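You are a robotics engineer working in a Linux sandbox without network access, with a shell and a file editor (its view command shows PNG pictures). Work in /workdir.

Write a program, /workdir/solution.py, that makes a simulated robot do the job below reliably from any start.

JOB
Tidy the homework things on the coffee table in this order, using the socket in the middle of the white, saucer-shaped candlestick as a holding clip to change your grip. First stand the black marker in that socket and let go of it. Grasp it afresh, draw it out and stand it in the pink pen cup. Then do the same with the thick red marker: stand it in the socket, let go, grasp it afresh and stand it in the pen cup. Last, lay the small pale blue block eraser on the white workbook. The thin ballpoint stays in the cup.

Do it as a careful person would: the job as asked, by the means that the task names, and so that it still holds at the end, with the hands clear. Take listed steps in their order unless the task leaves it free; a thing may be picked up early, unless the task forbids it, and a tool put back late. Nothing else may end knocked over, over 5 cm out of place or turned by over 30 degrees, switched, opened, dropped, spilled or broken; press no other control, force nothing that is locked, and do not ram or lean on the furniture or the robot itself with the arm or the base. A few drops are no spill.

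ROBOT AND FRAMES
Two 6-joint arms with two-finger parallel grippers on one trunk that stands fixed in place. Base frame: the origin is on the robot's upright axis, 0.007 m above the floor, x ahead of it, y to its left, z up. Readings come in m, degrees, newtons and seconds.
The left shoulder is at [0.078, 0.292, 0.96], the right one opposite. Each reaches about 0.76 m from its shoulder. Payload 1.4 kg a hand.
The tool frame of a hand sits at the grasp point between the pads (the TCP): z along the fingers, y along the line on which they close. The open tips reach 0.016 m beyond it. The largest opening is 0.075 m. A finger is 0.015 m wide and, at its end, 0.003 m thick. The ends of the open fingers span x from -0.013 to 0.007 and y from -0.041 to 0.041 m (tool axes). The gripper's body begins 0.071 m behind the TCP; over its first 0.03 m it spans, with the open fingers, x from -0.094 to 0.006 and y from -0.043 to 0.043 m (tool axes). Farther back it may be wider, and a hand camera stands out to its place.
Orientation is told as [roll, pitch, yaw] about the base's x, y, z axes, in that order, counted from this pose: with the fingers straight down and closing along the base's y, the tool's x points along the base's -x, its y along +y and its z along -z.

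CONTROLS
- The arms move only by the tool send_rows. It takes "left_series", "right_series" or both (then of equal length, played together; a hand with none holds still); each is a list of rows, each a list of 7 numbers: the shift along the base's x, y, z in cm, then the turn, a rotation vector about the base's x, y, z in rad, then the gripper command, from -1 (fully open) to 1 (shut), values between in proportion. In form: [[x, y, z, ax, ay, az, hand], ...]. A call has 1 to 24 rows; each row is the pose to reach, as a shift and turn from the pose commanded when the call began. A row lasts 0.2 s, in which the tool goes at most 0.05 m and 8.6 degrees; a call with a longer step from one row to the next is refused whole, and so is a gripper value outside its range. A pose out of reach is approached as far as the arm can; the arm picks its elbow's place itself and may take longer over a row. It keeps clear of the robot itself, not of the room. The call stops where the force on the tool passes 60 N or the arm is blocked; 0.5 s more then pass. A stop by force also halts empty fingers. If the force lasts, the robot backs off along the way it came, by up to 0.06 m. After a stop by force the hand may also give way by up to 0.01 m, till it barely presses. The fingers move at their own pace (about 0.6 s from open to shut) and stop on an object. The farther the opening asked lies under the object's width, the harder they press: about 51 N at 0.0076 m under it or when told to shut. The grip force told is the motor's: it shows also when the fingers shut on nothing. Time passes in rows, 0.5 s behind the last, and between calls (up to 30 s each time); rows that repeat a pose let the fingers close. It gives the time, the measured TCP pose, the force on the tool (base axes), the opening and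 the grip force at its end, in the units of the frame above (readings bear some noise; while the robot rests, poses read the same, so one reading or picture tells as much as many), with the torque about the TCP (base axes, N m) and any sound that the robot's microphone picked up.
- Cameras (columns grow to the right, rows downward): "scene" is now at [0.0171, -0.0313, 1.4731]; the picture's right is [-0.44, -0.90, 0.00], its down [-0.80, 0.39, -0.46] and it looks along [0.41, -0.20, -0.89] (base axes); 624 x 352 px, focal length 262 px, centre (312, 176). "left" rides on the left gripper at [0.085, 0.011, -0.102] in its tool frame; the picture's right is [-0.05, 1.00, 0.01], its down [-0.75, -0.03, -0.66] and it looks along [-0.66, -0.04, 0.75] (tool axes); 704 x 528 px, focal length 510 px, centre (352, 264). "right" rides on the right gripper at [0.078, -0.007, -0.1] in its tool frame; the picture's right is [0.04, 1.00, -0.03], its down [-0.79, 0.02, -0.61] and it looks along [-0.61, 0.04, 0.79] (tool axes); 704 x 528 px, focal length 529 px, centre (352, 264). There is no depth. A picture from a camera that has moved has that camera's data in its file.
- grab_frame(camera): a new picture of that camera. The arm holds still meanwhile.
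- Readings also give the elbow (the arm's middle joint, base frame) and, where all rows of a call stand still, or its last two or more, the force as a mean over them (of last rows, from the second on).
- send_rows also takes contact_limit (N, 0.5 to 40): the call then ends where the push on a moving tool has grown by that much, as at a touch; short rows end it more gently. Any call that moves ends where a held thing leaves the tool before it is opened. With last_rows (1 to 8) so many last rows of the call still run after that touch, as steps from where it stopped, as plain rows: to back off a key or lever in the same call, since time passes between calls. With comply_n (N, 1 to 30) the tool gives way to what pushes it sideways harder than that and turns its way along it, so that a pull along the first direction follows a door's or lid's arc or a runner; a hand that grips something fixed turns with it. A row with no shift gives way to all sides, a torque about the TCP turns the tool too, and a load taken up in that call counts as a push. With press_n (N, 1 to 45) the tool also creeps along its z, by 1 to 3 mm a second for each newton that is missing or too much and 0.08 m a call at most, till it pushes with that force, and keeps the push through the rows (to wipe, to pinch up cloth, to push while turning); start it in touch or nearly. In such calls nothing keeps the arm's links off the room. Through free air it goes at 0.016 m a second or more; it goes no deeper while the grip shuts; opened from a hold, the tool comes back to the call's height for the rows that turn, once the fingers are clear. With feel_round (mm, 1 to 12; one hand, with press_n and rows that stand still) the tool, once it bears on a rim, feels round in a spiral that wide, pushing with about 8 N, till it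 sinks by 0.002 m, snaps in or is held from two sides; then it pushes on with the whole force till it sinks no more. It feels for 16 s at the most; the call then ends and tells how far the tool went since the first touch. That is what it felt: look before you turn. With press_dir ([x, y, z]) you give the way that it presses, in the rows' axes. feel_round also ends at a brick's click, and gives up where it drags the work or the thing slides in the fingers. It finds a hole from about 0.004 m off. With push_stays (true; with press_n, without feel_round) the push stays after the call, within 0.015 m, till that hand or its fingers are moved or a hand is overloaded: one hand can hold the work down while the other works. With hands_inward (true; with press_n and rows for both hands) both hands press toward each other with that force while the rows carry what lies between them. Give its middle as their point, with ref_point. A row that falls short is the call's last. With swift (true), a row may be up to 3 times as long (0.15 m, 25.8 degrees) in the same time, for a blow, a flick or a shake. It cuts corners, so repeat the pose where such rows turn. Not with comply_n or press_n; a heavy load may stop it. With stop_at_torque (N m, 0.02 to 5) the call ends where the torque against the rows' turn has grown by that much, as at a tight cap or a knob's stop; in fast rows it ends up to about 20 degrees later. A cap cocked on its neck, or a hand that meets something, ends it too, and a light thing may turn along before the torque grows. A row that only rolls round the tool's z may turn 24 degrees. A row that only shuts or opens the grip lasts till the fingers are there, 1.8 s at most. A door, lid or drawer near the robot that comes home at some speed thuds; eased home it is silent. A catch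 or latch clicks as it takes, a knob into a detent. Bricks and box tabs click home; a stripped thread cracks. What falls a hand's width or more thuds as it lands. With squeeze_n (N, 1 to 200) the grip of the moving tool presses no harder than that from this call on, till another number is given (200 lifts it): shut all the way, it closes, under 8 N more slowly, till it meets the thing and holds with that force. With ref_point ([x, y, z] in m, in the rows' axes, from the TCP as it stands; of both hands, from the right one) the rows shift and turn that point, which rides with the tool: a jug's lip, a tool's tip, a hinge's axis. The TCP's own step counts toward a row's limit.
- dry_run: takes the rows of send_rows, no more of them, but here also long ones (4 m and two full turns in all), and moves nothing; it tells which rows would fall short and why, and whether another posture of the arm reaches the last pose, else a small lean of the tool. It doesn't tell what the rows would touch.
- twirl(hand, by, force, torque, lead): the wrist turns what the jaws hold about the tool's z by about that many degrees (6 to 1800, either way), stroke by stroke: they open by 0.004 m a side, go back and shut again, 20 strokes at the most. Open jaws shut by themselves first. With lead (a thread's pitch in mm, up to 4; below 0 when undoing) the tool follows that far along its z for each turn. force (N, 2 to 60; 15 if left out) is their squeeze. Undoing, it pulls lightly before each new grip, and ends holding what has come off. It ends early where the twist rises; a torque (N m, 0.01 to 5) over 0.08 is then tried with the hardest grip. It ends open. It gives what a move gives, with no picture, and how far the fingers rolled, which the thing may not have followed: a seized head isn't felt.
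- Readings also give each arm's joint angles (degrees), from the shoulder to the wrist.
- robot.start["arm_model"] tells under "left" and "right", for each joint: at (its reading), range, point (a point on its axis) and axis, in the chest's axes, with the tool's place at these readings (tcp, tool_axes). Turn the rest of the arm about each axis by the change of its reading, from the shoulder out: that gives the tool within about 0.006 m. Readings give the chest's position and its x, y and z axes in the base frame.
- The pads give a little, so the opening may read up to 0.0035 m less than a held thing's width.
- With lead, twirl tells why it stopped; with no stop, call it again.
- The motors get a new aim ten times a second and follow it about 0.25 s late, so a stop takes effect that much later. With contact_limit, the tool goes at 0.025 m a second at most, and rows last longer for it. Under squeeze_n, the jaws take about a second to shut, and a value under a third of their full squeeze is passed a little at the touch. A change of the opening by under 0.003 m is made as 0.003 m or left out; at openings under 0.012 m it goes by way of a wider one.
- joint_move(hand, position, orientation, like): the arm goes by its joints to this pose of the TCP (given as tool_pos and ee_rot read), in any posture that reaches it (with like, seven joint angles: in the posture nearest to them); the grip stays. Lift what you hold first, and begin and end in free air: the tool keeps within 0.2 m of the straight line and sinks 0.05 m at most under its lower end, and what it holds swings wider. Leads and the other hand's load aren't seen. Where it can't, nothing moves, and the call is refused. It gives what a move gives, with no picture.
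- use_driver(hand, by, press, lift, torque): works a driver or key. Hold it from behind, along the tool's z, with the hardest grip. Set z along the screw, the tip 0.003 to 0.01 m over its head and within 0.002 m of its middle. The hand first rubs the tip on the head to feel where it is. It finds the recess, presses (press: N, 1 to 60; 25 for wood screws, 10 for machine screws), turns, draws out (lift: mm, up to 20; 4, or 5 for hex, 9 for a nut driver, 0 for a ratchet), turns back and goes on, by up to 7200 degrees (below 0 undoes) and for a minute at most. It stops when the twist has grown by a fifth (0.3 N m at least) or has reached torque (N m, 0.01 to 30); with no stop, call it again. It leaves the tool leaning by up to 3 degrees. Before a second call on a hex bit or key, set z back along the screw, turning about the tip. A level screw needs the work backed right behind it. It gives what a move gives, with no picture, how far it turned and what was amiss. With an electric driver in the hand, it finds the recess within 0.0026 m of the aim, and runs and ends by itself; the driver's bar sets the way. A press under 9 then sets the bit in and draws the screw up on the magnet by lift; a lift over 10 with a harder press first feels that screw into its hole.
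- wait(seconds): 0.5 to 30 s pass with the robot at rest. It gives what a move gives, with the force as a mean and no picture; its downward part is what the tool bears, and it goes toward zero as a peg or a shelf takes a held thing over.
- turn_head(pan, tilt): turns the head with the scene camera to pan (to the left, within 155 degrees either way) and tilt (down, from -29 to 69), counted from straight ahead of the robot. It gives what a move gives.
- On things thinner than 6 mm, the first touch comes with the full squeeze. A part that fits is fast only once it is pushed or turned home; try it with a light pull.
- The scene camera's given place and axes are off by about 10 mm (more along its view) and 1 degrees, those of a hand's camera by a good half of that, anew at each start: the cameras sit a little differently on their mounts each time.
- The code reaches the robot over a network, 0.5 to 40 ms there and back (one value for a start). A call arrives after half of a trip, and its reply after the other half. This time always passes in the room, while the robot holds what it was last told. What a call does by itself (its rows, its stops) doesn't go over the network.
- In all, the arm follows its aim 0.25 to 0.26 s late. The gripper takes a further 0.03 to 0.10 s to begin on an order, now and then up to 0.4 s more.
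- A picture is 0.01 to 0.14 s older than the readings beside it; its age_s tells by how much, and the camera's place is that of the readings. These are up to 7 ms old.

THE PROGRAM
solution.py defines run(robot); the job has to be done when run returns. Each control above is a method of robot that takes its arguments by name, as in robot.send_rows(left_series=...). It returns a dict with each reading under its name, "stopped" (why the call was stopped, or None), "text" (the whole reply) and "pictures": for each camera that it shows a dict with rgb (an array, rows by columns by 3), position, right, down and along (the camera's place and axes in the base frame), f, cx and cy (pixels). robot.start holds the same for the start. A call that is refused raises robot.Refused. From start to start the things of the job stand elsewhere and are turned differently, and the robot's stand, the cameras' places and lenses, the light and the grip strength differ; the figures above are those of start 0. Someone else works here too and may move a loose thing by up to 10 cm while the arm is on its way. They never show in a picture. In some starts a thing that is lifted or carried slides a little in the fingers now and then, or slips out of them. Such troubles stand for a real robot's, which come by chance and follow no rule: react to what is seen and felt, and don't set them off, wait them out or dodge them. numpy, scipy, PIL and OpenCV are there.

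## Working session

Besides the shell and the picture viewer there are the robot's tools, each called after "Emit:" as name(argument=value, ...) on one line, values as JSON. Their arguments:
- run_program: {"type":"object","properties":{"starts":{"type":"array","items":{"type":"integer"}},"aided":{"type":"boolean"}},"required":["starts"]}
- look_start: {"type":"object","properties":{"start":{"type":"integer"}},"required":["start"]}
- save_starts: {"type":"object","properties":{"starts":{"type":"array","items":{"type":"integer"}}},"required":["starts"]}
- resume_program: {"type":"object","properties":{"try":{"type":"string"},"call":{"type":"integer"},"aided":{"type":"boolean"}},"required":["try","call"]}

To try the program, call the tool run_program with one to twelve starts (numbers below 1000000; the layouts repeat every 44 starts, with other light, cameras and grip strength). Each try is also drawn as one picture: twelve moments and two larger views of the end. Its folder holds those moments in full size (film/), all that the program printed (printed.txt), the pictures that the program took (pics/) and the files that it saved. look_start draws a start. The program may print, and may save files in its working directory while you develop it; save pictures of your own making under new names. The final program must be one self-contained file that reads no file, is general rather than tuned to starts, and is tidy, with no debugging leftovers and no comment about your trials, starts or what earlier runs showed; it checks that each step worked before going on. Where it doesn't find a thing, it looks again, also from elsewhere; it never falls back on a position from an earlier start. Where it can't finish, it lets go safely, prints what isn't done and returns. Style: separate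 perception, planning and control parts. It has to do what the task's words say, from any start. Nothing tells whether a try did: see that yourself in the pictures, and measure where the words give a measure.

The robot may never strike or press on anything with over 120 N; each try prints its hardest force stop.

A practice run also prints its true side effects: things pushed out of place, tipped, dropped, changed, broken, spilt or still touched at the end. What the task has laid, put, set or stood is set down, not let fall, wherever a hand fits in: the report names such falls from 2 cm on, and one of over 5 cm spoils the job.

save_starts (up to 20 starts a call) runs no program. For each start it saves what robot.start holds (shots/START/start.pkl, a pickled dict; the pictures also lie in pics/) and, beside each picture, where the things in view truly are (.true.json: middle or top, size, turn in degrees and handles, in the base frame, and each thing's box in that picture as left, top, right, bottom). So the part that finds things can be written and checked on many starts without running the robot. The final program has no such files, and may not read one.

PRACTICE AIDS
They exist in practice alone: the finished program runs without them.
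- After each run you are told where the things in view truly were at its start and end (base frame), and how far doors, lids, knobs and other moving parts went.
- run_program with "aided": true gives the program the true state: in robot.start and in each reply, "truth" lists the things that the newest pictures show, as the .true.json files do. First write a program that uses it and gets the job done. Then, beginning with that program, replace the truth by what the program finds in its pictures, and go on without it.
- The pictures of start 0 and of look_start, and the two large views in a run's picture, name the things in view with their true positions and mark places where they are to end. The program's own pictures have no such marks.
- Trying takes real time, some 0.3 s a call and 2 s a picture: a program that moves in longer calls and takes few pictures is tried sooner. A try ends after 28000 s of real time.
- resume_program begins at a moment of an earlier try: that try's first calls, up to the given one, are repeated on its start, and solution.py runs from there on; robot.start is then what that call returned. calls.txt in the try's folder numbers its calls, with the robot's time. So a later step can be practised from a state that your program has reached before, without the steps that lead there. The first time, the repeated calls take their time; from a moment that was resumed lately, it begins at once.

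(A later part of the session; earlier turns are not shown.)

```bash
cd /workdir/dev && cat parts/p4_plan.py parts/p5_control.py
```

```text
# ======================================================================================
# Planning, 1: free space, routes and viewpoints
# ======================================================================================

RANDOM = np.random.default_rng(0)
FINGERS_DOWN = turn(np.pi * Y)
FINGERTIP = np.array([0.005, 0.0, 0.0155])
ENOUGH = 0.012  # clearance or reach margin beyond which a plan gets no better

# The hand as balls (x, y, z, radius) in mm; a finger's y counts from its pad. Fingertips and
# loads are meant to touch things, so their balls are smaller by ENOUGH.
FINGER_BALLS = np.array([(2, 1.5, 13, -10), (0, 3, -2, -8), (-16, 3, -2, -8), (0, 6, -22, 4),
                         (-34, 5, -24, 5), (-2, 11, -48, 13), (-32, 9, -50, 13), (-60, 6, -48, 12),
                         (-85, 6, -60, 13), (-4, 13, -72, 14), (-45, 10, -72, 14)]) / 1000
BODY_BALLS = np.array([(x, y, -88, 24) for x in (-76, -44, -12) for y in (-25, 25)]
                      + [(-44, 0, z, 43) for z in (-115, -155, -190)] + [(40, 0, -115, 18)]) / 1000


class Space:
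    """The room that one arm has, with its present load and a given opening."""

    def __init__(self, arm, world, opening=None, without=(), loaded=True, other_stays=False):
        self.side, self.floor = arm.side, world.table.height()
        self.capsules = world.capsules(without) + [(0 * Z, 0.85 * Z, 0.09)]
        self.capsules.append((*(np.outer([-0.4, 0.4], Y) + [STAND_EDGE_X - 0.03, 0, STAND_Z]), 0.013))
        joints = arm.other.joints() if other_stays else parked(arm.other.side)
        other = [origin(f) for f in arm_frames(arm.other.side, joints)]
        self.capsules += [(a, b, 0.065) for a, b in zip(other, other[1:])]
        finger = FINGER_BALLS + [0, (arm.opening if opening is None else opening) / 2, 0, 0]
        balls = [finger, finger * [1, -1, 1, 1], BODY_BALLS, np.r_[origin(arm.mount()), 0.022]]
        load = arm.load
        self.leeway = 0.07 if load else 0.4
        if load and loaded:
            extent = load.kind.extent()
            spine = np.outer(np.linspace(-0.5, 0.5, 15), np.eye(3)[extent.argmax()] * np.ptp(extent))
            middle = (load.kind.corners.min(0) + load.kind.corners.max(0)) / 2
            balls.append(np.c_[place(load.local(), spine + middle), np.full(15, extent.min() / 2 - ENOUGH)])
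        self.balls = np.vstack(balls)

    def clearance(self, q):
        elbow, wrist, _, tool = arm_frames(self.side, q)
        forearm = np.linspace(origin(elbow), origin(wrist), 5, axis=-2)
        centres = np.concatenate([place(tool, self.balls[:, :3]), forearm], -2)
        distance = centres[..., 2] - self.floor
        for a, b, radius in self.capsules:
            distance = np.minimum(distance, segment_distance(centres, a, b) - radius)
        return (distance - np.r_[self.balls[:, 3], [0.04] * 5]).min(-1)

    def ease(self, *stages, enough=ENOUGH):
        """For stacks of tool poses: the least of reach margin and clearance over the stages."""
        joints = [joints_for(self.side, poses) for poses in stages]
        ease = np.min([np.minimum(reach_margin(self.side, q) * 2, enough) for q in joints], 0)
        for q in joints:
            open_ = ease > -0.001
            if open_.any():
                ease[open_] = np.minimum(ease[open_], self.clearance(q[open_]))
        return ease

    def route(self, start, goal):
        """Joint waypoints of a short way that keeps well clear, and its least clearance."""
        best = np.linspace(start, goal, 4)
        for count, spread in ((1, 0), (120, 1.0), (60, 0.4), (60, 0.2)):
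            paths = np.repeat(best[None], count, 0)
            if spread == 1.0:
                paths[1:, 1:3] = start + times(RANDOM.uniform([0, 0.6], [0.4, 1], (count - 1, 2)), goal - start)
                paths[1:, 1:3] += times(RANDOM.uniform(0, 1, (count - 1, 2)), np.array([0, -35, 25, 10, 0, 0]) * DEG)
            noise = RANDOM.normal(0, np.array([5, 7, 9, 9, 6, 6]) * DEG, (count - 1, 2, 6))
            paths[1:, 1:3] += spread * noise * RANDOM.uniform(0.1, 1, (count - 1, 1, 1))
            q = np.linspace(paths[:, :-1], paths[:, 1:], 10, axis=2).reshape(count, -1, 6)
            steps = norm(np.gradient(q, axis=1) * [0.5, 0.5, 0.4, 0.25, 0.2, 0.12])
            clearance = self.clearance(q)
            tight = np.maximum(0.055 - clearance, 0) / 0.02
            strained = np.maximum(0.004 - reach_margin(self.side, q), 0) / 0.002
            hand = origin(tool_pose(self.side, q))
            astray = np.maximum(segment_distance(hand, hand[0, 0], hand[0, -1]) - self.leeway, 0) / 0.03
            cost = (steps * (1 + tight ** 4 + strained ** 2 + astray ** 2)).sum(1)
            best, least = paths[cost.argmin()], clearance[cost.argmin()].min()
            if count == 1 and cost[0] < 1.1 * steps.sum():
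                break
        return best[1:], least


def viewpoints(arm, world, points, distances, tilts, count=5000):
    """Reachable joint poses whose picture would show the points.

    Gives the joints, the camera poses and the share of the points in plain view.
    """
    view = arm.blank_view()
    roomy = cv2.erode(view.free, np.ones((25, 25)), borderValue=0)
    middle = (points.min(0) + points.max(0)) / 2
    lean = times(np.tan(RANDOM.uniform(*tilts, count) * DEG), heading(RANDOM.uniform(0, 7, count)))
    ray = unit(lean - Z)
    aim = view.rays(view.centre + RANDOM.uniform([-110, -190], [110, 10], (count, 2)))
    cameras = (shift(middle - times(RANDOM.uniform(*distances, count), ray)) @ swing(-Z, ray) @ FINGERS_DOWN
               @ turn(times(RANDOM.uniform(-np.pi, np.pi, count), Z)) @ swing(aim, Z))
    tools = cameras @ inverse(arm.mount())
    usable = Space(arm, world).ease(tools, enough=0.05) > 0.03
    cameras, tools = cameras[usable], tools[usable]
    if not len(tools):
        raise Setback('no viewpoint is in reach')
    shown = sample(roomy, view.pixels(place(inverse(cameras), points)), cv2.INTER_NEAREST) > 0
    if CUP in world.things:
        cup = world.things[CUP].position()
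        sight = np.linspace(points[None], origin(cameras)[:, None], 12)
        behind = (segment_distance(sight, cup + 0.03 * Z, cup + 0.1 * Z) < 0.05).any(0)
        shown &= ~behind | (norm((points - cup) * LEVEL) < 0.07) & (points[:, 2] > cup[2] + 0.04)
    return joints_for(arm.side, tools), cameras, shown.mean(-1)


def outskirts(body):
    """Points on and just round a resting thing: what a good picture of it shows."""
    base = footing(body)
    corners = place(inverse(base), body.corners())
    low, high = corners.min(0) - 0.015 * LEVEL, corners.max(0) + 0.015 * LEVEL
    return place(base, np.stack(grid(*[np.linspace(*ends) for ends in zip(low, high, (4, 3, 2))]), -1))


def plan_view(arm, world, points, distances=(0.22, 0.42), tilts=(0, 35), unlike=None):
    """Joints for a near, steep view of the points; from another side than the view `unlike`."""
    q, cameras, shown = viewpoints(arm, world, points, distances, tilts)
    offset = origin(cameras) - points.mean(0)
    merit = 6 * shown - 3 * norm(offset) + 3 * unit(offset)[:, 2] - 0.12 * norm(q - arm.joints())
    if unlike is not None:
        merit += 4 * np.minimum(norm(unit(offset) - unit(origin(unlike.camera()) - points.mean(0))), 0.3)
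    return q[merit.argmax()]


def plan_calibration(arm, world, count):
    """Views of the candlestick and the cup from postures that differ as much as possible."""
    points = np.vstack([world.things[CANDLESTICK].corners()[::2], world.things[CUP].corners()[::8]])
    q, _, shown = viewpoints(arm, world, points, (0.25, 0.48), (0, 42), count=12000)
    q = q[shown >= min(0.9, np.quantile(shown, 0.7))]
    chosen = [q[norm(q - arm.joints()).argmin()]]
    while len(chosen) < count:
        gaps = norm((q[:, None] - chosen) * [1.5, 1.5, 1.2, 1, 1, 0.45]).min(1)
        chosen.append(q[gaps.argmax()])
    tours = np.array([[chosen[0], *rest] for rest in itertools.permutations(chosen[1:])])
    return tours[abs(np.diff(tours, axis=1)).max(-1).sum(1).argmin()]


def parked(side):
    return np.array([SIDES[side] * 48, 22, 108, 38, 0, 0]) * DEG


# ======================================================================================
# Planning, 2: grips and places
# ======================================================================================

class Grips:
    """Tool poses in a thing's frame, how much each is disliked, and each one's ease later on."""

    def __init__(self, poses, dislike):
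        self.poses, self.dislike = poses, dislike
        self.later = {side: np.full(len(poses), ENOUGH) for side in SIDES}


def pen_grip(height, slant, pad):
    """The tool's pose on a pen that rises along z from the origin; slant 0 is from above."""
    return shift(times(height, Z)) @ turn(times(np.pi - slant, Y)) @ turn(np.pi * Z) @ shift(-pad)


def lying_grips(pen, end, height, slant, bank):
    """Grips on a lying pen, in its footing; height counts from the plain (1) or cap end (-1)."""
    pad = FINGERTIP - pen.radius * (times(np.cos(slant), X) + times(np.sin(slant), Z))
    upright = pen_grip(height, slant, pad)
    lying = turn(times((1 - end) * np.pi / 2, Z)) @ pen.rest @ shift(-pen.length / 2 * Z)
    return lying @ turn(times(bank, Z)) @ upright, upright


def socket_stances(world):
    """Poses for the lower end of a pen in the socket, and how much each is disliked."""
    leans = np.vstack([0 * X] + [tilt * DEG * heading(np.arange(6) * 60 * DEG) for tilt in (3, 6)])
    lean, spin = grid(np.arange(len(leans)), np.arange(0, 360, 6) * DEG)
    floor = world.things[CANDLESTICK].position() + SOCKET_FLOOR * Z
    return shift(floor) @ turn(leans[lean]) @ turn(times(spin, Z)), 0.3 * norm(leans[lean]) ** 2


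def socket_ease(space, tools):
    return space.ease(tools, shift(0.1 * Z) @ tools, shift(0.025 * Z) @ tools @ shift(-0.05 * Z))


def plan_socket_stance(arm, world):
    """How to stand the held marker in the socket, counted from the candlestick's middle."""
    stances, dislike = socket_stances(world)
    tools = stances @ arm.load.grip()
    ease = socket_ease(Space(arm, world, 0.06, loaded=False), tools)
    merit = ease - dislike - 0.0005 * abs(joints_for(arm.side, tools)[:, 5])
    return shift(-world.things[CANDLESTICK].position()) @ stances[merit.argmax()]


def grips_for_socket(arms, world, pen):
    """Grips on a lying marker from which the hand can turn it upright and see its lower end."""
    heights = np.arange(pen.length - 0.095, pen.length - 0.044, 0.01)
    slants = np.arange(50, 81, 6) * DEG
    end, bank, height, slant = grid([1], np.array([-9, 0, 9]) * DEG, heights, slants)
    poses, upright = lying_grips(pen, end, height, slant, bank)
    grips = Grips(poses, 0.012 * abs(bank) + 0.03 * (slant - 63 * DEG) ** 2
                  + 0.04 * abs(height - heights[1]))
    stances, dislike = socket_stances(world)
    for side, arm in arms.items():
        space = Space(arm, world, 0.06, without=[pen])
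        tools = stances @ upright[:len(heights) * len(slants), None]
        grips.later[side] = np.tile((socket_ease(space, tools) - dislike).max(1), 3)
    return grips


def grips_for_carrying(kind):
    """Grips from above on a lying marker or on the eraser."""
    if kind is ERASER:
        end, slant, bank = grid([0, np.pi], np.arange(-40, 41, 10) * DEG, np.array([-8, 0, 8]) * DEG)
        poses = (shift(0.007 * Z) @ turn(times(end, Z)) @ turn(times(bank, X)) @ turn(times(slant, Y))
                 @ FINGERS_DOWN @ shift([0.002, 0, -0.015]))
        return Grips(poses, 0.004 * abs(slant) + 0.02 * abs(bank))
    end, off, slant, bank = grid([1, -1], [-0.03, 0, 0.03], np.array([55, 70, 85, 100]) * DEG,
                                 np.array([-9, 0, 9]) * DEG)
    return Grips(lying_grips(kind, end, kind.length / 2 + off, slant, bank)[0],
                 0.04 * abs(off) + 0.012 * abs(bank) + 0.002 * abs(slant - 75 * DEG))


def lowering_ease(space, tools):
    return space.ease(tools, shift(0.05 * Z) @ tools)


def workbook_spots(world):
    """Footings for the eraser well inside the workbook, and how much each is disliked."""
    x, y, yaw = grid(np.linspace(-0.09, 0.09, 7), np.linspace(-0.05, 0.05, 5), np.arange(0, 360, 20) * DEG)
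    spots = shift(np.c_[x, y, 0 * x + WORKBOOK.extent()[2]]) @ turn(times(yaw, Z))
    return footing(world.things[WORKBOOK]) @ spots, 0.06 * np.hypot(x, 1.5 * y)


def grips_for_workbook(arms, world):
    grips = grips_for_carrying(ERASER)
    spots, dislike = workbook_spots(world)
    for side, arm in arms.items():
        space = Space(arm, world, 0.045, without=[ERASER, WORKBOOK])
        grips.later[side] = (lowering_ease(space, spots @ grips.poses[:, None]) - dislike).max(1)
    return grips


def plan_laying(arm, world, spots, dislike, without=()):
    """The best (merit, footing, grip) to lay the load down at one of these footings."""
    grips = [arm.load.kind.rest @ turn(roll * Z) @ inverse(arm.load.local()) for roll in (0, np.pi)]
    grip = min(grips, key=lambda grip: grip[2, 2])
    ease = lowering_ease(Space(arm, world, arm.opening + 0.02, without, loaded=False), spots @ grip)
    merit = ease - dislike - 0.0005 * norm(joints_for(arm.side, spots @ grip) - arm.joints())
    return merit.max(), spots[merit.argmax()], grip


def pick_opening(world, kind):
    """Wide for tolerance, but narrow where the fingers must pass close to a neighbour."""
    if kind is ERASER:
        return 0.045
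    middle = world.things[kind].position()
    gap = min(segment_distance(middle, a, b) - radius for a, b, radius in world.capsules([kind]))
    return float(np.clip(2 * gap - 0.014, 0.023, 0.036))


def pick_merits(arm, world, kind, footings, grips):
    """For each footing and grip, how good it is to pick the thing up so with this arm."""
    space = Space(arm, world, pick_opening(world, kind), without=[kind])
    later = grips.later[arm.side]
    merits = np.full((len(footings), len(later)), -1.0)
    if (later > 0).any():
        ease = lowering_ease(space, footings[:, None] @ grips.poses[later > 0])
        merits[:, later > 0] = np.minimum(ease, later[later > 0]) + 0.2 * (ease + later[later > 0] - 2 * ENOUGH)
    return merits - grips.dislike - 0.001 * (not arm.calibration.done)


def plan_pick(arms, world, kind, grips):
    """The best (merit, arm, grip) for a thing as it lies."""
    here = footing(world.things[kind])[None]
    options = [(pick_merits(arm, world, kind, here, grips)[0], arm) for arm in arms.values()]
    merits, arm = max(options, key=lambda option: option[0].max())
    return merits.max(), arm, grips.poses[merits.argmax()]


def free_spots(world, kind, count):
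    """Footings clear of the other things, between places where the table is known to bear."""
    hull = cv2.convexHull(np.array(world.supported, np.float32)[:, :2].copy())
    tries = RANDOM.uniform(hull.min((0, 1)), hull.max((0, 1)), (30 * count, 2))
    inside = np.array([cv2.pointPolygonTest(hull, tuple(p), True) for p in tries]) > 0.005
    centres = np.c_[tries[inside], np.full(inside.sum(), world.table.height())]
    spots = shift(centres) @ turn(times(RANDOM.uniform(-np.pi, np.pi, len(centres)), Z))
    spine = place(spots, np.outer(np.linspace(-0.5, 0.5, 11), kind.extent().max() * X) + 0.008 * Z)
    room = np.min([segment_distance(spine, a, b) - r for a, b, r in world.capsules([kind])], (0, 2))
    roomy = np.argsort(-np.minimum(room, 0.025), kind='stable')[:count]
    return spots[roomy], room[roomy]


def plan_relay(arms, world, kind, grips):
    """The best (merit, arm, grip, footing) to lay a thing where the wanted grip is in reach."""
    spots, room = free_spots(world, kind, 900)
    onward = np.max([pick_merits(arm, world, kind, spots, grips).max(1) for arm in arms.values()], 0)
    onward = np.minimum(onward, room - 0.012) + 0.03 * np.minimum(room - 0.05, 0)
    carrying = grips_for_carrying(kind)
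    options = []
    for arm in arms.values():
        merits = pick_merits(arm, world, kind, np.r_[footing(world.things[kind])[None], spots], carrying)
        stages = np.broadcast_arrays(merits[:1], merits[1:], onward[:, None])
        merits = 0.8 * np.min(stages, 0) + 0.2 * np.mean(stages, 0)
        spot, grip = np.unravel_index(merits.argmax(), merits.shape)
        options.append((merits.max(), arm, carrying.poses[grip], spots[spot]))
    return max(options, key=lambda option: option[0])


def cup_stances(world, pen, count=6):
    """Poses for a pen's lower end in the cup, clear of wall and other pens, and their dislike."""
    foot_way, foot_out, top_way, top_out = grid(np.arange(12) * 30 * DEG, [0.003, 0.007, 0.0105],
                                                np.arange(18) * 20 * DEG, [0.008, 0.016, 0.022])
    foot = times(foot_out, heading(foot_way)) + CUP_FLOOR * Z
    lean = unit(times(top_out, heading(top_way)) + CUP_TOP * Z - foot)
    stances = shift(world.things[CUP].position() + foot) @ swing(Z, lean)
    spine = place(stances, np.outer(np.linspace(0.006, 0.23, 30), Z))
    room = np.minimum(CUP_FLOOR_RADIUS + 0.002 - foot_out, CUP_TOP_RADIUS - 0.002 - top_out) - pen.radius
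    for other in world.pens_in(CUP):
        distance = segment_distance(spine, *pen_ends(other.pose(), other.kind)).min(1)
        room = np.minimum(room, distance - pen.radius - other.kind.radius)
    dislike = 0.01 * np.arccos(lean[:, 2]) - room
    best = [np.where(top_way == way, dislike, 1).argmin() for way in np.unique(top_way)]
    best = sorted(best, key=lambda i: dislike[i])[:count]
    stance, spin = grid(best, np.arange(0, 360, 12) * DEG)
    return stances[stance] @ turn(times(spin, Z)), 1.5 * (dislike[stance] - dislike.min())


CUP_HOVER = CUP_TOP + 0.025


def cup_ease(arm, world, pen, stances, grip):
    space = Space(arm, world, 0.035, without=[pen, CUP], loaded=False)
    return space.ease(stances @ shift(CUP_HOVER * Z) @ grip, stances @ grip)


def plan_cup_stance(arm, world):
    """How to stand the held marker in the cup, counted from the cup's middle."""
    stances, dislike = cup_stances(world, arm.load.kind)
    ease = cup_ease(arm, world, arm.load.kind, stances, arm.load.grip())
    merit = ease - dislike - 0.0005 * norm(joints_for(arm.side, stances @ arm.load.grip()) - arm.joints())
    return shift(-world.things[CUP].position()) @ stances[merit.argmax()]


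def lower_end(body):
    """The frame at a standing pen's lower end, with z up along the pen."""
    low, high = sorted(pen_ends(body.pose(), body.kind), key=lambda end: end[2])
    return shift(low) @ swing(Z, unit(high - low))


def plan_regrasp(arms, world, pen):
    """The best (merit, arm, grip) near the top of the pen in the socket, with the cup in mind."""
    slants = np.array([-55, -40, -25, -12, 0, 10, 20, 32, 44, 56, 66]) * DEG
    hides_end = np.exp(-((slants - 38 * DEG) / (14 * DEG)) ** 2) + 1.2 * (slants < 0)
    upright = pen_grip(pen.length - 0.026 + 0 * slants, slants, np.array([-0.004, 0, 0.004]))
    grips = turn(times(np.arange(0, 360, 10) * DEG, Z)) @ upright[:, None]
    foot = lower_end(world.things[pen])
    stances, dislike = cup_stances(world, pen)
    options = []
    for arm in arms.values():
        later = (cup_ease(arm, world, pen, stances, upright[:, None]) - dislike).max(1)[:, None]
        space = Space(arm, world, 0.045, without=[pen])
        now = space.ease(foot @ grips, foot @ grips @ shift(-0.06 * Z), shift(origin(foot) + 0.06 * Z) @ grips)
        twist = norm(joints_for(arm.side, foot @ grips)[..., 4:])
        merits = (0.8 * np.minimum(now, later) + 0.1 * (now + later) - 0.0005 * twist
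                  - (0.005 * hides_end + 0.001 * abs(slants - 10 * DEG))[:, None]
                  - 0.002 * (not arm.calibration.done))
        options.append((merits.max(), arm, grips.reshape(-1, 4, 4)[merits.argmax()]))
    return max(options, key=lambda option: option[0])


# ======================================================================================
# Control
# ======================================================================================

class Setback(Exception):
    """A step did not go as planned; the job looks again and decides what to do."""


class Arm:
    """Moves one arm in true coordinates, allowing for its calibration and its joints' friction."""

    FRICTION_LAG = np.array([0.19, 0.72, 0.22, 0.25, 0.36, 0.26]) * DEG

    def __init__(self, robot, side):
        self.robot, self.side, self.calibration = robot, side, Calibration(side)
        self.other = self.load = self.lost = None
        self.grip, self.lag = -1.0, np.zeros(6)
        self.note(robot.start)
        self.look(robot.start['pictures'].get(side))

    def note(self, reply):
        rotation = Rotation.from_euler('xyz', reply[self.side + '_ee_rot'], degrees=True)
        told = frame(rotation.as_matrix(), reply[self.side + '_tool_pos']) @ FINGERS_DOWN
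        self.told_joints = joints_for(self.side, told)
        self.opening = reply[self.side + '_gripper_width']

    def joints(self):
        return self.told_joints + self.calibration.offset()

    def pose(self):
        return tool_pose(self.side, self.joints())

    def mount(self):
        return self.calibration.latest.mount()

    def look(self, picture=None):
        picture = picture or self.robot.grab_frame(camera=self.side)['pictures'][self.side]
        view = HandView(picture, self.calibration, self.told_joints, self.opening)
        self.calibration.latest = view
        return self.masked(view) if self.calibration.done else view

    def masked(self, view):
        view.hide_hand()
        if self.load:
            view.hide(Outline(self.load, view).pixels, margin=3)
        return view

    def blank_view(self):
        """The latest view with only the hand, as it is now, masked: for planning the next."""
        view = copy.copy(self.calibration.latest)
        view.opening = self.opening
        return self.masked(view)

    def send(self, changes):
        """Play rows, each given as a shift and a rotation vector from where the call begins."""
        rows = [[*map(float, np.r_[100 * moved, turned]), self.grip] for moved, turned in changes]
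        try:
            reply = self.robot.send_rows(**{self.side + '_series': rows})
        except self.robot.Refused as refusal:
            raise Setback(f'a move was refused: {refusal}') from refusal
        self.note(reply)
        if self.load and self.opening < 0.006:
            self.lost, self.load = (self.load.kind, origin(self.pose() @ self.load.local())), None
            raise Setback(f'the {self.lost[0].name} slipped out of the fingers')
        if reply['stopped']:
            raise Setback(f"the {self.side} arm stopped: {reply['stopped']}")

    def follow(self, waypoints, pace=1.0):
        """Go through joint waypoints; the command leads each joint by its friction lag."""
        corners = np.vstack([self.joints(), waypoints]) - self.calibration.offset()
        fine = np.linspace(corners[:-1], corners[1:], 40, axis=1).reshape(-1, 6)
        poses = tool_pose(self.side, fine)
        steps = inverse(poses[:-1]) @ poses[1:]
        rows = np.r_[0, np.cumsum(np.maximum(norm(origin(steps)) / 0.033, norm(turn_of(steps)) / (6 * DEG)))]
        eased = np.interp(np.linspace(0, 1, int(rows[-1] / pace) + 3), [0, 0.2, 0.8, 1], [0, 0.13, 0.87, 1])
        path = np.transpose([np.interp(eased * rows[-1], rows, column) for column in fine.T])
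        commands = [path[0] + self.lag]
        for before, q in zip(path, path[1:]):
            self.lag = np.clip(self.lag + 12 * (q - before), -self.FRICTION_LAG, self.FRICTION_LAG)
            commands.append(q + self.lag)
        poses = tool_pose(self.side, np.array(commands + commands[-1:]))
        for first in range(0, len(poses) - 1, 24):
            start, part = poses[first], poses[first + 1:first + 25]
            self.send(zip(origin(part) - origin(start), turn_of(part @ inverse(start))))

    def glide(self, goal, pace=0.5):
        """Go in a straight line."""
        start = self.pose()
        part = np.linspace(0, 1, 7)[1:]
        poses = turn(times(part, turn_of(goal @ inverse(start)))) @ start
        poses[:, :3, 3] = origin(start) + times(part, origin(goal) - origin(start))
        self.follow(joints_for(self.side, poses), pace)

    def approach(self, goal, way, gaps):
        """Go to a pose by stops at these distances before it; no joint that bears weight reverses."""
        for gap in gaps:
            if dot(origin(goal) - origin(self.pose()), way) > gap + 0.001:
                self.glide(shift(-gap * way) @ goal)

    def descend_to(self, goal):
        """Come to a pose from above, as the arm does most exactly."""
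        if joints_for(self.side, goal)[1] < self.joints()[1] + 0.7 * DEG:
            self.glide(shift(0.03 * Z) @ goal)
        self.approach(goal, -Z, [0.006])
        self.glide(goal)

    def inch(self, offset):
        """A short step that the joints' friction has already been taken up for."""
        start = tool_pose(self.side, self.told_joints)
        end = tool_pose(self.side, joints_for(self.side, shift(offset) @ self.pose()) - self.calibration.offset())
        moved, turned = origin(end) - origin(start), turn_of(end @ inverse(start))
        self.send([(moved / 2, turned / 2), (moved, turned)])

    def touch_down(self, goal, beyond, way=-Z):
        """Go on till the tool or its load is borne; gives how far beyond the goal that was."""
        def depth():
            return dot(origin(self.pose()) - origin(goal), way)

        pressed = 0.0
        while depth() < beyond:
            before = depth()
            step = np.clip(0.3 * abs(before), 0.003, 0.009)
            astray = origin(self.pose()) - origin(goal) - before * way
            self.inch(step * way - np.clip(0.4 * astray, -0.001, 0.001))
            pressed = max(0.0, pressed + step - (depth() - before) - 0.0003)
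            if pressed > 0.0017 + 0.45 * step:
                reached = depth()
                self.inch(-pressed * way)
                return min(reached, beyond)
        return np.inf

    def open(self, opening=FULLY_OPEN):
        self.load = None
        if abs(opening - self.opening) > 0.002 or self.grip == 1:
            self.grip = float(1 - 2 * opening / FULLY_OPEN)
            self.send([(0 * Z, 0 * Z)] * 3)

    def grasp(self, body):
        """Shut the fingers on a thing and note how it sits between them."""
        before, self.grip = self.opening, 1.0
        self.send([(0 * Z, 0 * Z)] * 4)
        width = body.kind.extent()[1]
        if not width - 0.007 < self.opening < width + 0.006:
            self.open(before)
            raise Setback(f'the fingers did not shut on the {body.kind.name}')
        held = inverse(self.pose()) @ body.pose()
        if isinstance(body.kind, Pen):
            along = unit(axis(held, 2) * [1, 0, 1])
            held = frame(np.transpose([np.cross(Y, along), Y, along]), origin(held) * [1, 0, 1])
        self.load = Held(body.kind, held)
```

```bash
cd /workdir/dev && cat parts/p6_job.py; cat devtail.py build.sh
```

```text
# ======================================================================================
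# The job
# ======================================================================================

GOOD_PLAN = 0.004


class Scout:
    """Looks about with the head and the hands, and keeps the world up to date."""

    def __init__(self, robot, arms, world):
        self.robot, self.arms, self.world = robot, arms, world

    def travel(self, arm, joints):
        """Take an arm to these joints by a clear way, with the other arm parked."""
        if norm(arm.other.joints() - parked(arm.other.side)) > 0.3 and norm(joints - parked(arm.side)) > 0.3:
            self.travel(arm.other, parked(arm.other.side))
        space = Space(arm, self.world, other_stays=True)
        waypoints, clearance = space.route(arm.joints(), joints)
        if clearance < min(0, space.clearance(arm.joints())) - 0.003:
            raise Setback(f'the {arm.side} arm has no clear way')
        arm.follow(waypoints)

    def go(self, arm, pose):
        self.travel(arm, joints_for(arm.side, pose))

    def rise(self, arm):
        """Lift a hand straight out from among the things."""
        poses = shift(times(np.arange(0, 0.19, 0.02), Z)) @ arm.pose()
        joints = joints_for(arm.side, poses)
        clearance = np.minimum(Space(arm, self.world).clearance(joints), 0.035)
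        best = np.where(reach_margin(arm.side, joints) > -0.002, clearance, -1).argmax()
        if best:
            arm.glide(poses[best])

    def park(self):
        for arm in sorted(self.arms.values(), key=lambda arm: -arm.pose()[2, 3]):
            if norm(arm.joints() - parked(arm.side)) > 0.3:
                self.travel(arm, parked(arm.side))

    def scene_view(self, toward=None):
        if toward is not None:
            self.robot.turn_head(pan=float(np.arctan2(toward[1], toward[0]) / DEG), tilt=66)
        view = SceneView(self.robot.grab_frame(camera='scene')['pictures']['scene'], self.world.scene_mount)
        stand = [(STAND_EDGE_X, -0.4), (STAND_EDGE_X, 0.4), (-0.1, 0.4), (-0.1, -0.4)]
        view.hide(view.project(np.c_[stand, [STAND_Z] * 4]), margin=1)
        for arm in self.arms.values():
            links = [arm_root(arm.side)] + [origin(f) for f in arm_frames(arm.side, arm.joints())]
            for link, radius in zip(zip(links, links[1:]), (0.04, 0.04, 0.04, 0.035)):
                distance = norm(np.mean(link, 0) - origin(view.camera()))
                view.hide(view.project(np.array(link)), margin=int(radius / distance * view.focal))
        return view

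    def survey(self):
        """Find the things roughly with the head camera, beginning with the cup."""
        world = self.world
        self.park()
        for pan in (0, -40, 40, -80, 80):
            view = self.scene_view(heading(pan * DEG))
            cup = world.detect(view, CUP, 0.5 * heading(pan * DEG), 0.45)
            candlestick = cup and world.detect(view, CANDLESTICK, cup.position(), 0.3, least=0.4)
            if candlestick:
                break
        else:
            raise Setback('the pen cup and the candlestick are not in sight')
        others = [world.detect(view, kind, cup.position(), radius, least=0.55)
                  for kind, radius in ((WORKBOOK, 0.48), (ERASER, 0.33), (RED, 0.3))]
        for found in filter(None, [cup, candlestick, *others]):
            world.sighted(found, view, same_within=0)
        world.refine()
        self.calibrate(self.nearest_arm(world.things[CANDLESTICK].position()))
        world.supported += list(world.things[CANDLESTICK].corners()) + [world.things[CUP].position()]
        return True

    def glance(self, kind):
        """Where the head camera sees a thing, if it does."""
        world = self.world
        if kind is BLACK:
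            return None
        if not any(arm.load for arm in self.arms.values()):
            self.park()
        view = self.scene_view(world.last_place[CUP])
        found = world.detect(view, kind, world.last_place[CUP], 0.5, least=0.45)
        return found and found.position()

    def nearest_arm(self, point):
        """The arm to look at a point with: one that is at work anyway, unless it is much farther."""
        def effort(arm):
            busy = norm(arm.joints() - parked(arm.side)) > 0.3
            return (norm((point - arm_root(arm.side)) * LEVEL)
                    - 0.1 * arm.calibration.done - 0.08 * busy - bool(arm.load))

        return min(self.arms.values(), key=effort)

    def calibrate(self, arm):
        """Learn an arm's errors from views of its fingers, the candlestick and the cup."""
        if arm.calibration.done:
            return
        world, views = self.world, []
        arm.open()
        for joints in plan_calibration(arm, world, 6):
            self.travel(arm, joints)
            views.append(arm.look())
        world.sightings += fit_fingers(views)
        seen = 0
        for view in views:
            view.hide_hand()
            for kind in (CANDLESTICK, CUP):
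                found = world.detect(view, kind, world.things[kind].position(), 0.09, UNSURE_LIFTS)
                seen += bool(found) and world.sighted(found, view, same_within=np.inf) < 0.15
        world.refine()
        if seen < 6:
            raise Setback(f'the {arm.side} camera did not see the candlestick and the cup')
        arm.calibration.done = True

    def look_at(self, points, **wishes):
        arm = self.nearest_arm(points.mean(0))
        self.calibrate(arm)
        self.travel(arm, plan_view(arm, self.world, points, **wishes))
        return arm.look()

    def check(self, view, kind, centre=None, radius=0.12):
        """Look for a resting thing in a picture; gives how far it is from its believed place."""
        world = self.world
        detect = world.detect_pen if isinstance(kind, Pen) else world.detect
        found = detect(view, kind, world.things[kind].position() if centre is None else centre, radius)
        if not found:
            return np.nan
        gap = world.sighted(found, view)
        world.refine()
        return gap

    def areas(self, kind):
        """Where to search for a thing, the likeliest place first."""
        places = self.world.last_place
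        yield places.get(kind, places.get(RED if kind is BLACK else None))
        yield self.glance(kind)
        back = np.arctan2(-places[CUP][1], -places[CUP][0])
        for angle in (25, -25, 80, -80, 150, -150):
            yield places[CUP] + 0.21 * heading(back + angle * DEG)

    def find(self, kind):
        """Look for a resting thing with a hand camera, till two pictures agree on its place."""
        world = self.world
        areas = (area for area in self.areas(kind) if area is not None)
        ring = heading(np.arange(12) * 30 * DEG)
        while True:
            view = None
            for _ in range(4 * (kind in world.things)):
                view = self.look_at(outskirts(world.things[kind]), unlike=view,
                                    distances=(0.22, 0.42 + 0.12 * (kind is WORKBOOK)))
                gap = self.check(view, kind)
                if gap < 0.012:
                    world.supported.append(world.things[kind].position())
                    return True
                if np.isnan(gap):
                    break
            if kind not in (CUP, CANDLESTICK):
                world.things.pop(kind, None)
            area = next(areas, None)
            if area is None:
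                return False
            area = np.r_[area[:2], world.table.height()]
            view = self.look_at(area + np.vstack([0.05 * ring, 0.1 * ring, 0.15 * ring]), distances=(0.35, 0.52))
            self.check(view, kind, area, 0.2)

    def find_standing(self, pen, holder):
        """Look from two sides at how the pens lean in a holder; tells whether this one is there."""
        world = self.world
        ring = heading(np.arange(12) * 30 * DEG)
        points = np.vstack([0.05 * ring + 0.01 * Z, 0.04 * ring + 0.12 * Z, 0.05 * ring + 0.2 * Z])
        tilts = (4, 22) if holder is CUP else (18, 36)
        views = []
        for _ in range(4):
            views.append(self.look_at(world.things[holder].position() + points, distances=(0.27, 0.4),
                                      tilts=tilts, unlike=views[-1] if views else None))
            if self.check(views[-1], holder) > 0.01:
                del views[:-1]
            if len(views) < 2:
                continue
            found = {}
            for kind in dict.fromkeys([pen] + [body.kind for body in world.pens_in(holder)]):
                known = world.holder_of(kind) is holder
                ways_up = [world.things[kind].pose()[2, 2] > 0] if known else [True, False]
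                found[kind] = most_alike(filter(None, [world.detect_standing(views[-2:], kind, holder, up)
                                                       for up in ways_up]), 0)
            world.things.update({kind: body for kind, body in found.items() if body})
            if found[pen]:
                return True
        return False

    def locate(self, pen, holders):
        """In which of these holders a marker stands (None: it lies on the table)."""
        believed = self.world.holder_of(pen)
        for holder in sorted(holders, key=lambda holder: holder is not believed):
            if self.find_standing(pen, holder) if holder else self.find(pen):
                return holder
            self.world.things.pop(pen, None)
        raise Setback(f'the {pen.name} is not to be found')


class Hands:
    """Takes things up and puts them down."""

    def __init__(self, arms, world, scout):
        self.arms, self.world, self.scout = arms, world, scout
        self.doubted = {}

    def expect(self, seen, kind):
        """Break off for a new look at a thing that isn't seen, unless such a look found it unmoved."""
        position = self.world.things[kind].position()
        if not seen and norm(position - self.doubted.pop(kind, np.inf)) > 0.012:
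            self.doubted[kind] = position
            raise Setback(f'the {kind.name} is not seen where it was')

    def pick(self, arm, kind, grip):
        """Take a resting thing off the table."""
        world, scout = self.world, self.scout
        scout.calibrate(arm)
        scout.go(arm, shift(0.06 * Z) @ footing(world.things[kind]) @ grip)
        view = arm.look()
        if kind is not ERASER:
            self.expect(world.track_pen(view, kind), kind)
        elif not scout.check(view, kind, radius=0.02) < 0.015:
            self.expect(False, kind)
        arm.open(pick_opening(world, kind))
        goal = footing(world.things[kind]) @ grip
        arm.approach(goal, -Z, (0.04, 0.027, 0.008))
        arm.touch_down(goal, beyond=-0.001 if kind is ERASER else 0.008)
        arm.grasp(world.things[kind])
        del world.things[kind]
        arm.glide(shift(0.05 * Z) @ arm.pose())

    def lay(self, arm, spot, grip):
        """Set the load down on a footing and let go."""
        kind = arm.load.kind
        arm.approach(spot @ grip, -Z, [0.03])
        arm.touch_down(spot @ grip, beyond=0.025)
        arm.open(arm.opening + 0.018)
        self.world.put(kind, spot, spot[2, 3] - self.world.table.height())
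        self.world.last_place[kind] = origin(spot)
        arm.glide(shift(0.06 * Z) @ arm.pose())
        arm.open()

    def fetch(self, kind, grips):
        """Take a thing in one of these grips; if none is in reach, only lay it where one will be."""
        merit, arm, grip = plan_pick(self.arms, self.world, kind, grips)
        relay = plan_relay(self.arms, self.world, kind, grips) if merit < GOOD_PLAN else [-1]
        if max(merit, relay[0]) < -0.006:
            raise Setback(f'the {kind.name} cannot be reached')
        if merit > relay[0] - 0.002:
            self.pick(arm, kind, grip)
            return arm
        _, arm, grip, spot = relay
        self.pick(arm, kind, grip)
        self.scout.go(arm, shift(0.05 * Z) @ spot @ grip)
        self.lay(arm, spot, grip)
        return None

    def aim_at_socket(self, arm):
        """Hover with a marker till its lower end shows against the socket; gives the pose to end at."""
        world, views = self.world, []
        socket, load = world.things[CANDLESTICK], arm.load
        stance = plan_socket_stance(arm, world)

        def above(height, ahead=0.0):
            return shift(socket.position()) @ stance @ shift([ahead, 0, height]) @ arm.load.grip()

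        self.scout.go(arm, above(0.1))
        for height, ahead in ((0.06, 0), (0.047, 0), (0.06, 0.016), (0.06, -0.016), (0.05, 0), (0.045, 0)):
            views.append(arm.look())
            found = world.detect_socket(views[-1], socket, 0.003 if len(views) > 1 else 0.016)
            self.expect(found or len(views) > 1, CANDLESTICK)
            socket = found or socket
            arm.load, marks = measure_held(load, views[-3:])
            lower, groove, upper = marks if load.cap_up() else marks[::-1]
            if len(views) >= 3 and min(lower, max(groove, upper)) > 0.4:
                arm.descend_to(above(0.038))
                return above(0), -axis(stance, 2)
            arm.descend_to(above(height, ahead))
        raise Setback(f'it is not clear how the {load.kind.name} sits in the fingers')

    def let_stand(self, arm, holder, opening):
        """Let go of a marker whose lower end is down in a holder, and draw the hand back."""
        world, pen, cap_up = self.world, arm.load.kind, arm.load.cap_up()
        stance = shift(-world.things[holder].position()) @ arm.pose() @ inverse(arm.load.grip())
        arm.open(opening)
        world.put(holder, footing(world.things[holder]))
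        world.things[pen] = world.standing(pen, holder, origin(stance), axis(stance, 2), cap_up)
        world.last_place[pen] = world.things[holder].position()
        arm.glide(shift(0.025 * Z) @ arm.pose() @ shift(-0.05 * Z))
        arm.open()

    def stand_in_socket(self, arm):
        goal, way = self.aim_at_socket(arm)
        mouth = shift((SOCKET_FLOOR - SOCKET_TOP) * way) @ goal
        if arm.touch_down(mouth, 0.012, way) < np.inf or arm.touch_down(goal, 0.02, way) == np.inf:
            raise Setback(f'the {arm.load.kind.name} did not go into the socket')
        self.let_stand(arm, CANDLESTICK, FULLY_OPEN)

    def regrasp(self, pen):
        """Grasp the marker in the socket afresh and draw it out."""
        world, scout = self.world, self.scout
        merit, arm, grip = plan_regrasp(self.arms, world, pen)
        if merit < -0.015:
            raise Setback(f'the {pen.name} cannot be taken from the socket to the cup')
        scout.calibrate(arm)
        scout.go(arm, lower_end(world.things[pen]) @ grip @ shift(-0.06 * Z))
        view = arm.look()
        if Outline(world.things[CANDLESTICK], view).visible.mean() > 0.4:
            self.expect(scout.check(view, CANDLESTICK) < 0.01, CANDLESTICK)
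        self.expect(world.track_pen(view, pen), pen)
        arm.open(0.045)
        foot = lower_end(world.things[pen])
        arm.approach(foot @ grip, axis(foot @ grip, 2), (0.035, 0.012, 0))
        arm.grasp(world.things[pen])
        del world.things[pen]
        world.put(CANDLESTICK, footing(world.things[CANDLESTICK]))
        pivot = world.things[CANDLESTICK].position() + 0.02 * Z
        upright = shift(pivot) @ swing(axis(foot, 2), Z) @ shift(-pivot) @ arm.pose()
        arm.glide(shift(0.008 * Z) @ upright, pace=0.3)
        arm.approach(shift(0.06 * Z) @ upright, Z, (0.045, 0.03, 0))
        return arm

    def stand_in_cup(self, arm):
        world, scout, pen = self.world, self.scout, arm.load.kind
        stance = plan_cup_stance(arm, world)

        def above(height):
            return shift(world.things[CUP].position()) @ stance @ shift(height * Z) @ arm.load.grip()

        scout.go(arm, above(CUP_HOVER))
        view = arm.look()
        arm.load = most_alike([measure_held(arm.load, [view])[0]], 0.33) or arm.load
        if Outline(world.things[CUP], view).visible.mean() < 0.4:
            view = scout.scene_view()
        self.expect(scout.check(view, CUP, radius=0.05) < 0.015, CUP)
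        arm.descend_to(above(CUP_TOP + 0.005))
        if not -0.014 < arm.touch_down(above(0), 0.025, -axis(stance, 2)) < np.inf:
            raise Setback(f'the {pen.name} did not go down to the bottom of the cup')
        self.let_stand(arm, CUP, 0.035)

    def lay_on_workbook(self, arm):
        world, scout = self.world, self.scout
        spots, dislike = workbook_spots(world)
        _, spot, grip = plan_laying(arm, world, spots, dislike, without=[WORKBOOK])
        scout.go(arm, shift(0.06 * Z) @ spot @ grip)
        self.expect(scout.check(scout.scene_view(), WORKBOOK, radius=0.04) < 0.02, WORKBOOK)
        self.lay(arm, spot, grip)

    def put_down(self, arm):
        """Get rid of a load safely: on a free spot, else in the socket, else right beneath."""
        spots, room = free_spots(self.world, arm.load.kind, 600)
        merit, spot, grip = plan_laying(arm, self.world, spots, np.maximum(0.025 - room, 0))
        try:
            if merit < -0.002 and arm.load.kind is not ERASER:
                self.stand_in_socket(arm)
            else:
                self.scout.go(arm, shift(0.05 * Z) @ spot @ grip)
                self.lay(arm, spot, grip)
        except Setback:
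            if arm.load:
                arm.touch_down(arm.pose(), beyond=0.2)
                arm.open()

    def recover(self):
        """After a setback, get both hands free and clear."""
        for arm in self.arms.values():
            self.scout.rise(arm)
            if arm.load:
                self.put_down(arm)
                self.scout.rise(arm)
            if arm.lost:
                self.world.last_place.update([arm.lost])
                arm.lost = None
            arm.open()


class Job:
    """Looks at how far each part of the job has got, and takes the next step from there."""

    def __init__(self, robot):
        self.arms = {side: Arm(robot, side) for side in SIDES}
        self.arms['left'].other, self.arms['right'].other = self.arms['right'], self.arms['left']
        self.world = World()
        self.scout = Scout(robot, self.arms, self.world)
        self.hands = Hands(self.arms, self.world, self.scout)
        self.stood_in_socket = set()

    def persist(self, advance, setbacks=7):
        """Advance a part of the job till it is seen to be done."""
        troubled = False
        for _ in range(20):
            try:
                if troubled:
                    self.hands.recover()
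                troubled = False
                if advance():
                    return
            except Setback as setback:
                troubled, setbacks = True, setbacks - 1
                if not setbacks:
                    raise
                print(f'Trying again: {setback}.')
        raise Setback('too many attempts')

    def deliver(self, arm, put, look_again, attempts=4):
        """Put a load in its place, looking at that place again after a failure."""
        for left in reversed(range(attempts)):
            try:
                return put(arm)
            except Setback as setback:
                if not left or not arm.load:
                    raise
                print(f'Trying again: {setback}.')
                self.scout.rise(arm)
                look_again()

    def look_over_table(self):
        for kind in (ERASER, RED, WORKBOOK):
            self.scout.find(kind)
        self.scout.find_standing(BALLPOINT, CUP)
        return True

    def advance_marker(self, pen):
        scout, hands = self.scout, self.hands
        holder = scout.locate(pen, [CANDLESTICK] + [CUP] * (pen in self.stood_in_socket) + [None])
        if holder is CANDLESTICK:
            self.stood_in_socket.add(pen)
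            self.deliver(hands.regrasp(pen), hands.stand_in_cup, lambda: scout.find_standing(BALLPOINT, CUP))
        elif holder is None:
            arm = hands.fetch(pen, grips_for_socket(self.arms, self.world, pen))
            if arm:
                self.deliver(arm, hands.stand_in_socket, lambda: scout.find(CANDLESTICK))
        return holder is CUP

    def advance_eraser(self):
        scout, hands = self.scout, self.hands
        if not (scout.find(WORKBOOK) and scout.find(ERASER)):
            raise Setback('the eraser or the workbook is not to be found')
        arm = hands.fetch(ERASER, grips_for_workbook(self.arms, self.world))
        if arm:
            self.deliver(arm, hands.lay_on_workbook, lambda: scout.find(WORKBOOK))
            view = scout.look_at(outskirts(self.world.things[ERASER]))
            scout.look_at(outskirts(self.world.things[ERASER]), unlike=view, tilts=(25, 40))
        return bool(arm)

    def run(self):
        parts = {'find the table': self.scout.survey,
                 'look over the things': self.look_over_table,
                 'stand the black marker in the cup': lambda: self.advance_marker(BLACK),
                 'stand the red marker in the cup': lambda: self.advance_marker(RED),
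                 'lay the eraser on the workbook': self.advance_eraser}
        try:
            for name in list(parts):
                self.persist(parts[name])
                del parts[name]
        except Setback as setback:
            print(f'Not done, as {setback}:', '; '.join(parts) + '.')
        try:
            self.hands.recover()
            self.scout.park()
        except Setback as setback:
            print(f'The hands are not drawn back, as {setback}.')


def run(robot):
    Job(robot).run()


# ---- dev only
import pickle, time, traceback
LOG, TRACE = [], []
class Tap:
    def __init__(s, robot):
        s.r, s.start, s.Refused = robot, robot.start, robot.Refused
        s.log('start', {}, robot.start)
    def log(s, name, k, r):
        LOG.append((name, k, {**r, 'pictures': {c: {a: b for a, b in p.items() if a != 'rgb'} for c, p in r.get('pictures', {}).items()}}))
    def __getattr__(s, name):
        def call(**k):
            r = getattr(s.r, name)(**k); s.log(name, k, r); return r
        return call
def _short(a):
    if isinstance(a, Kind): return a.name
    if isinstance(a, Arm): return a.side
    if isinstance(a, Body): return '%s:%.2f' % (a.kind.name, getattr(a, 'score', -1))
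    if isinstance(a, (float, np.floating)): return '%.4f' % a
    if isinstance(a, (bool, np.bool_, str)) or a is None: return str(a)
    if isinstance(a, tuple): return ' '.join(filter(None, map(_short, a)))
    if isinstance(a, np.ndarray) and a.shape == (3,): return str(a.round(2))
    return ''
DEPTH = [0]
def _trace(owner, name):
    f = owner[name] if isinstance(owner, dict) else getattr(owner, name)
    def g(*a, **k):
        i = len(TRACE); TRACE.append('%3d %s%s(%s)' % (len(LOG) - 1, ' ' * DEPTH[0], name, _short(a))); DEPTH[0] += 1
        try:
            r = f(*a, **k); TRACE[i] += ' -> ' + _short(r) if r is not None or name.startswith('detect') else ''; return r
        except Setback as e:
            TRACE[i] += ' !! %s' % e; raise
        finally: DEPTH[0] -= 1
    owner.__setitem__(name, g) if isinstance(owner, dict) else setattr(owner, name, g)
for _o, _ns in ((Job, [n for n in vars(Job) if n[0] != '_' and n != 'run']), (Scout, 'survey check find find_standing locate glance'.split()), (World, [n for n in vars(World) if n[:5] in ('detec', 'track')]),
                (Arm, ['touch_down', 'grasp']), (globals(), ['plan_pick', 'plan_relay', 'plan_regrasp', 'measure_held'])):
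    for _n in _ns: _trace(_o, _n)
_run = run
def run(robot):
    try: _run(Tap(robot))
    except Exception: print(traceback.format_exc()[-700:])
    finally:
        pickle.dump(LOG, open('log.pkl', 'wb')); open('trace.txt', 'w').write('\n'.join(TRACE) + '\n')
#!/bin/sh
cd /workdir/dev; cat parts/p*.py > ../solution.py; [ "$1" = final ] || cat devtail.py >> ../solution.py; python3 -c "exec(open('../solution.py').read())"
```

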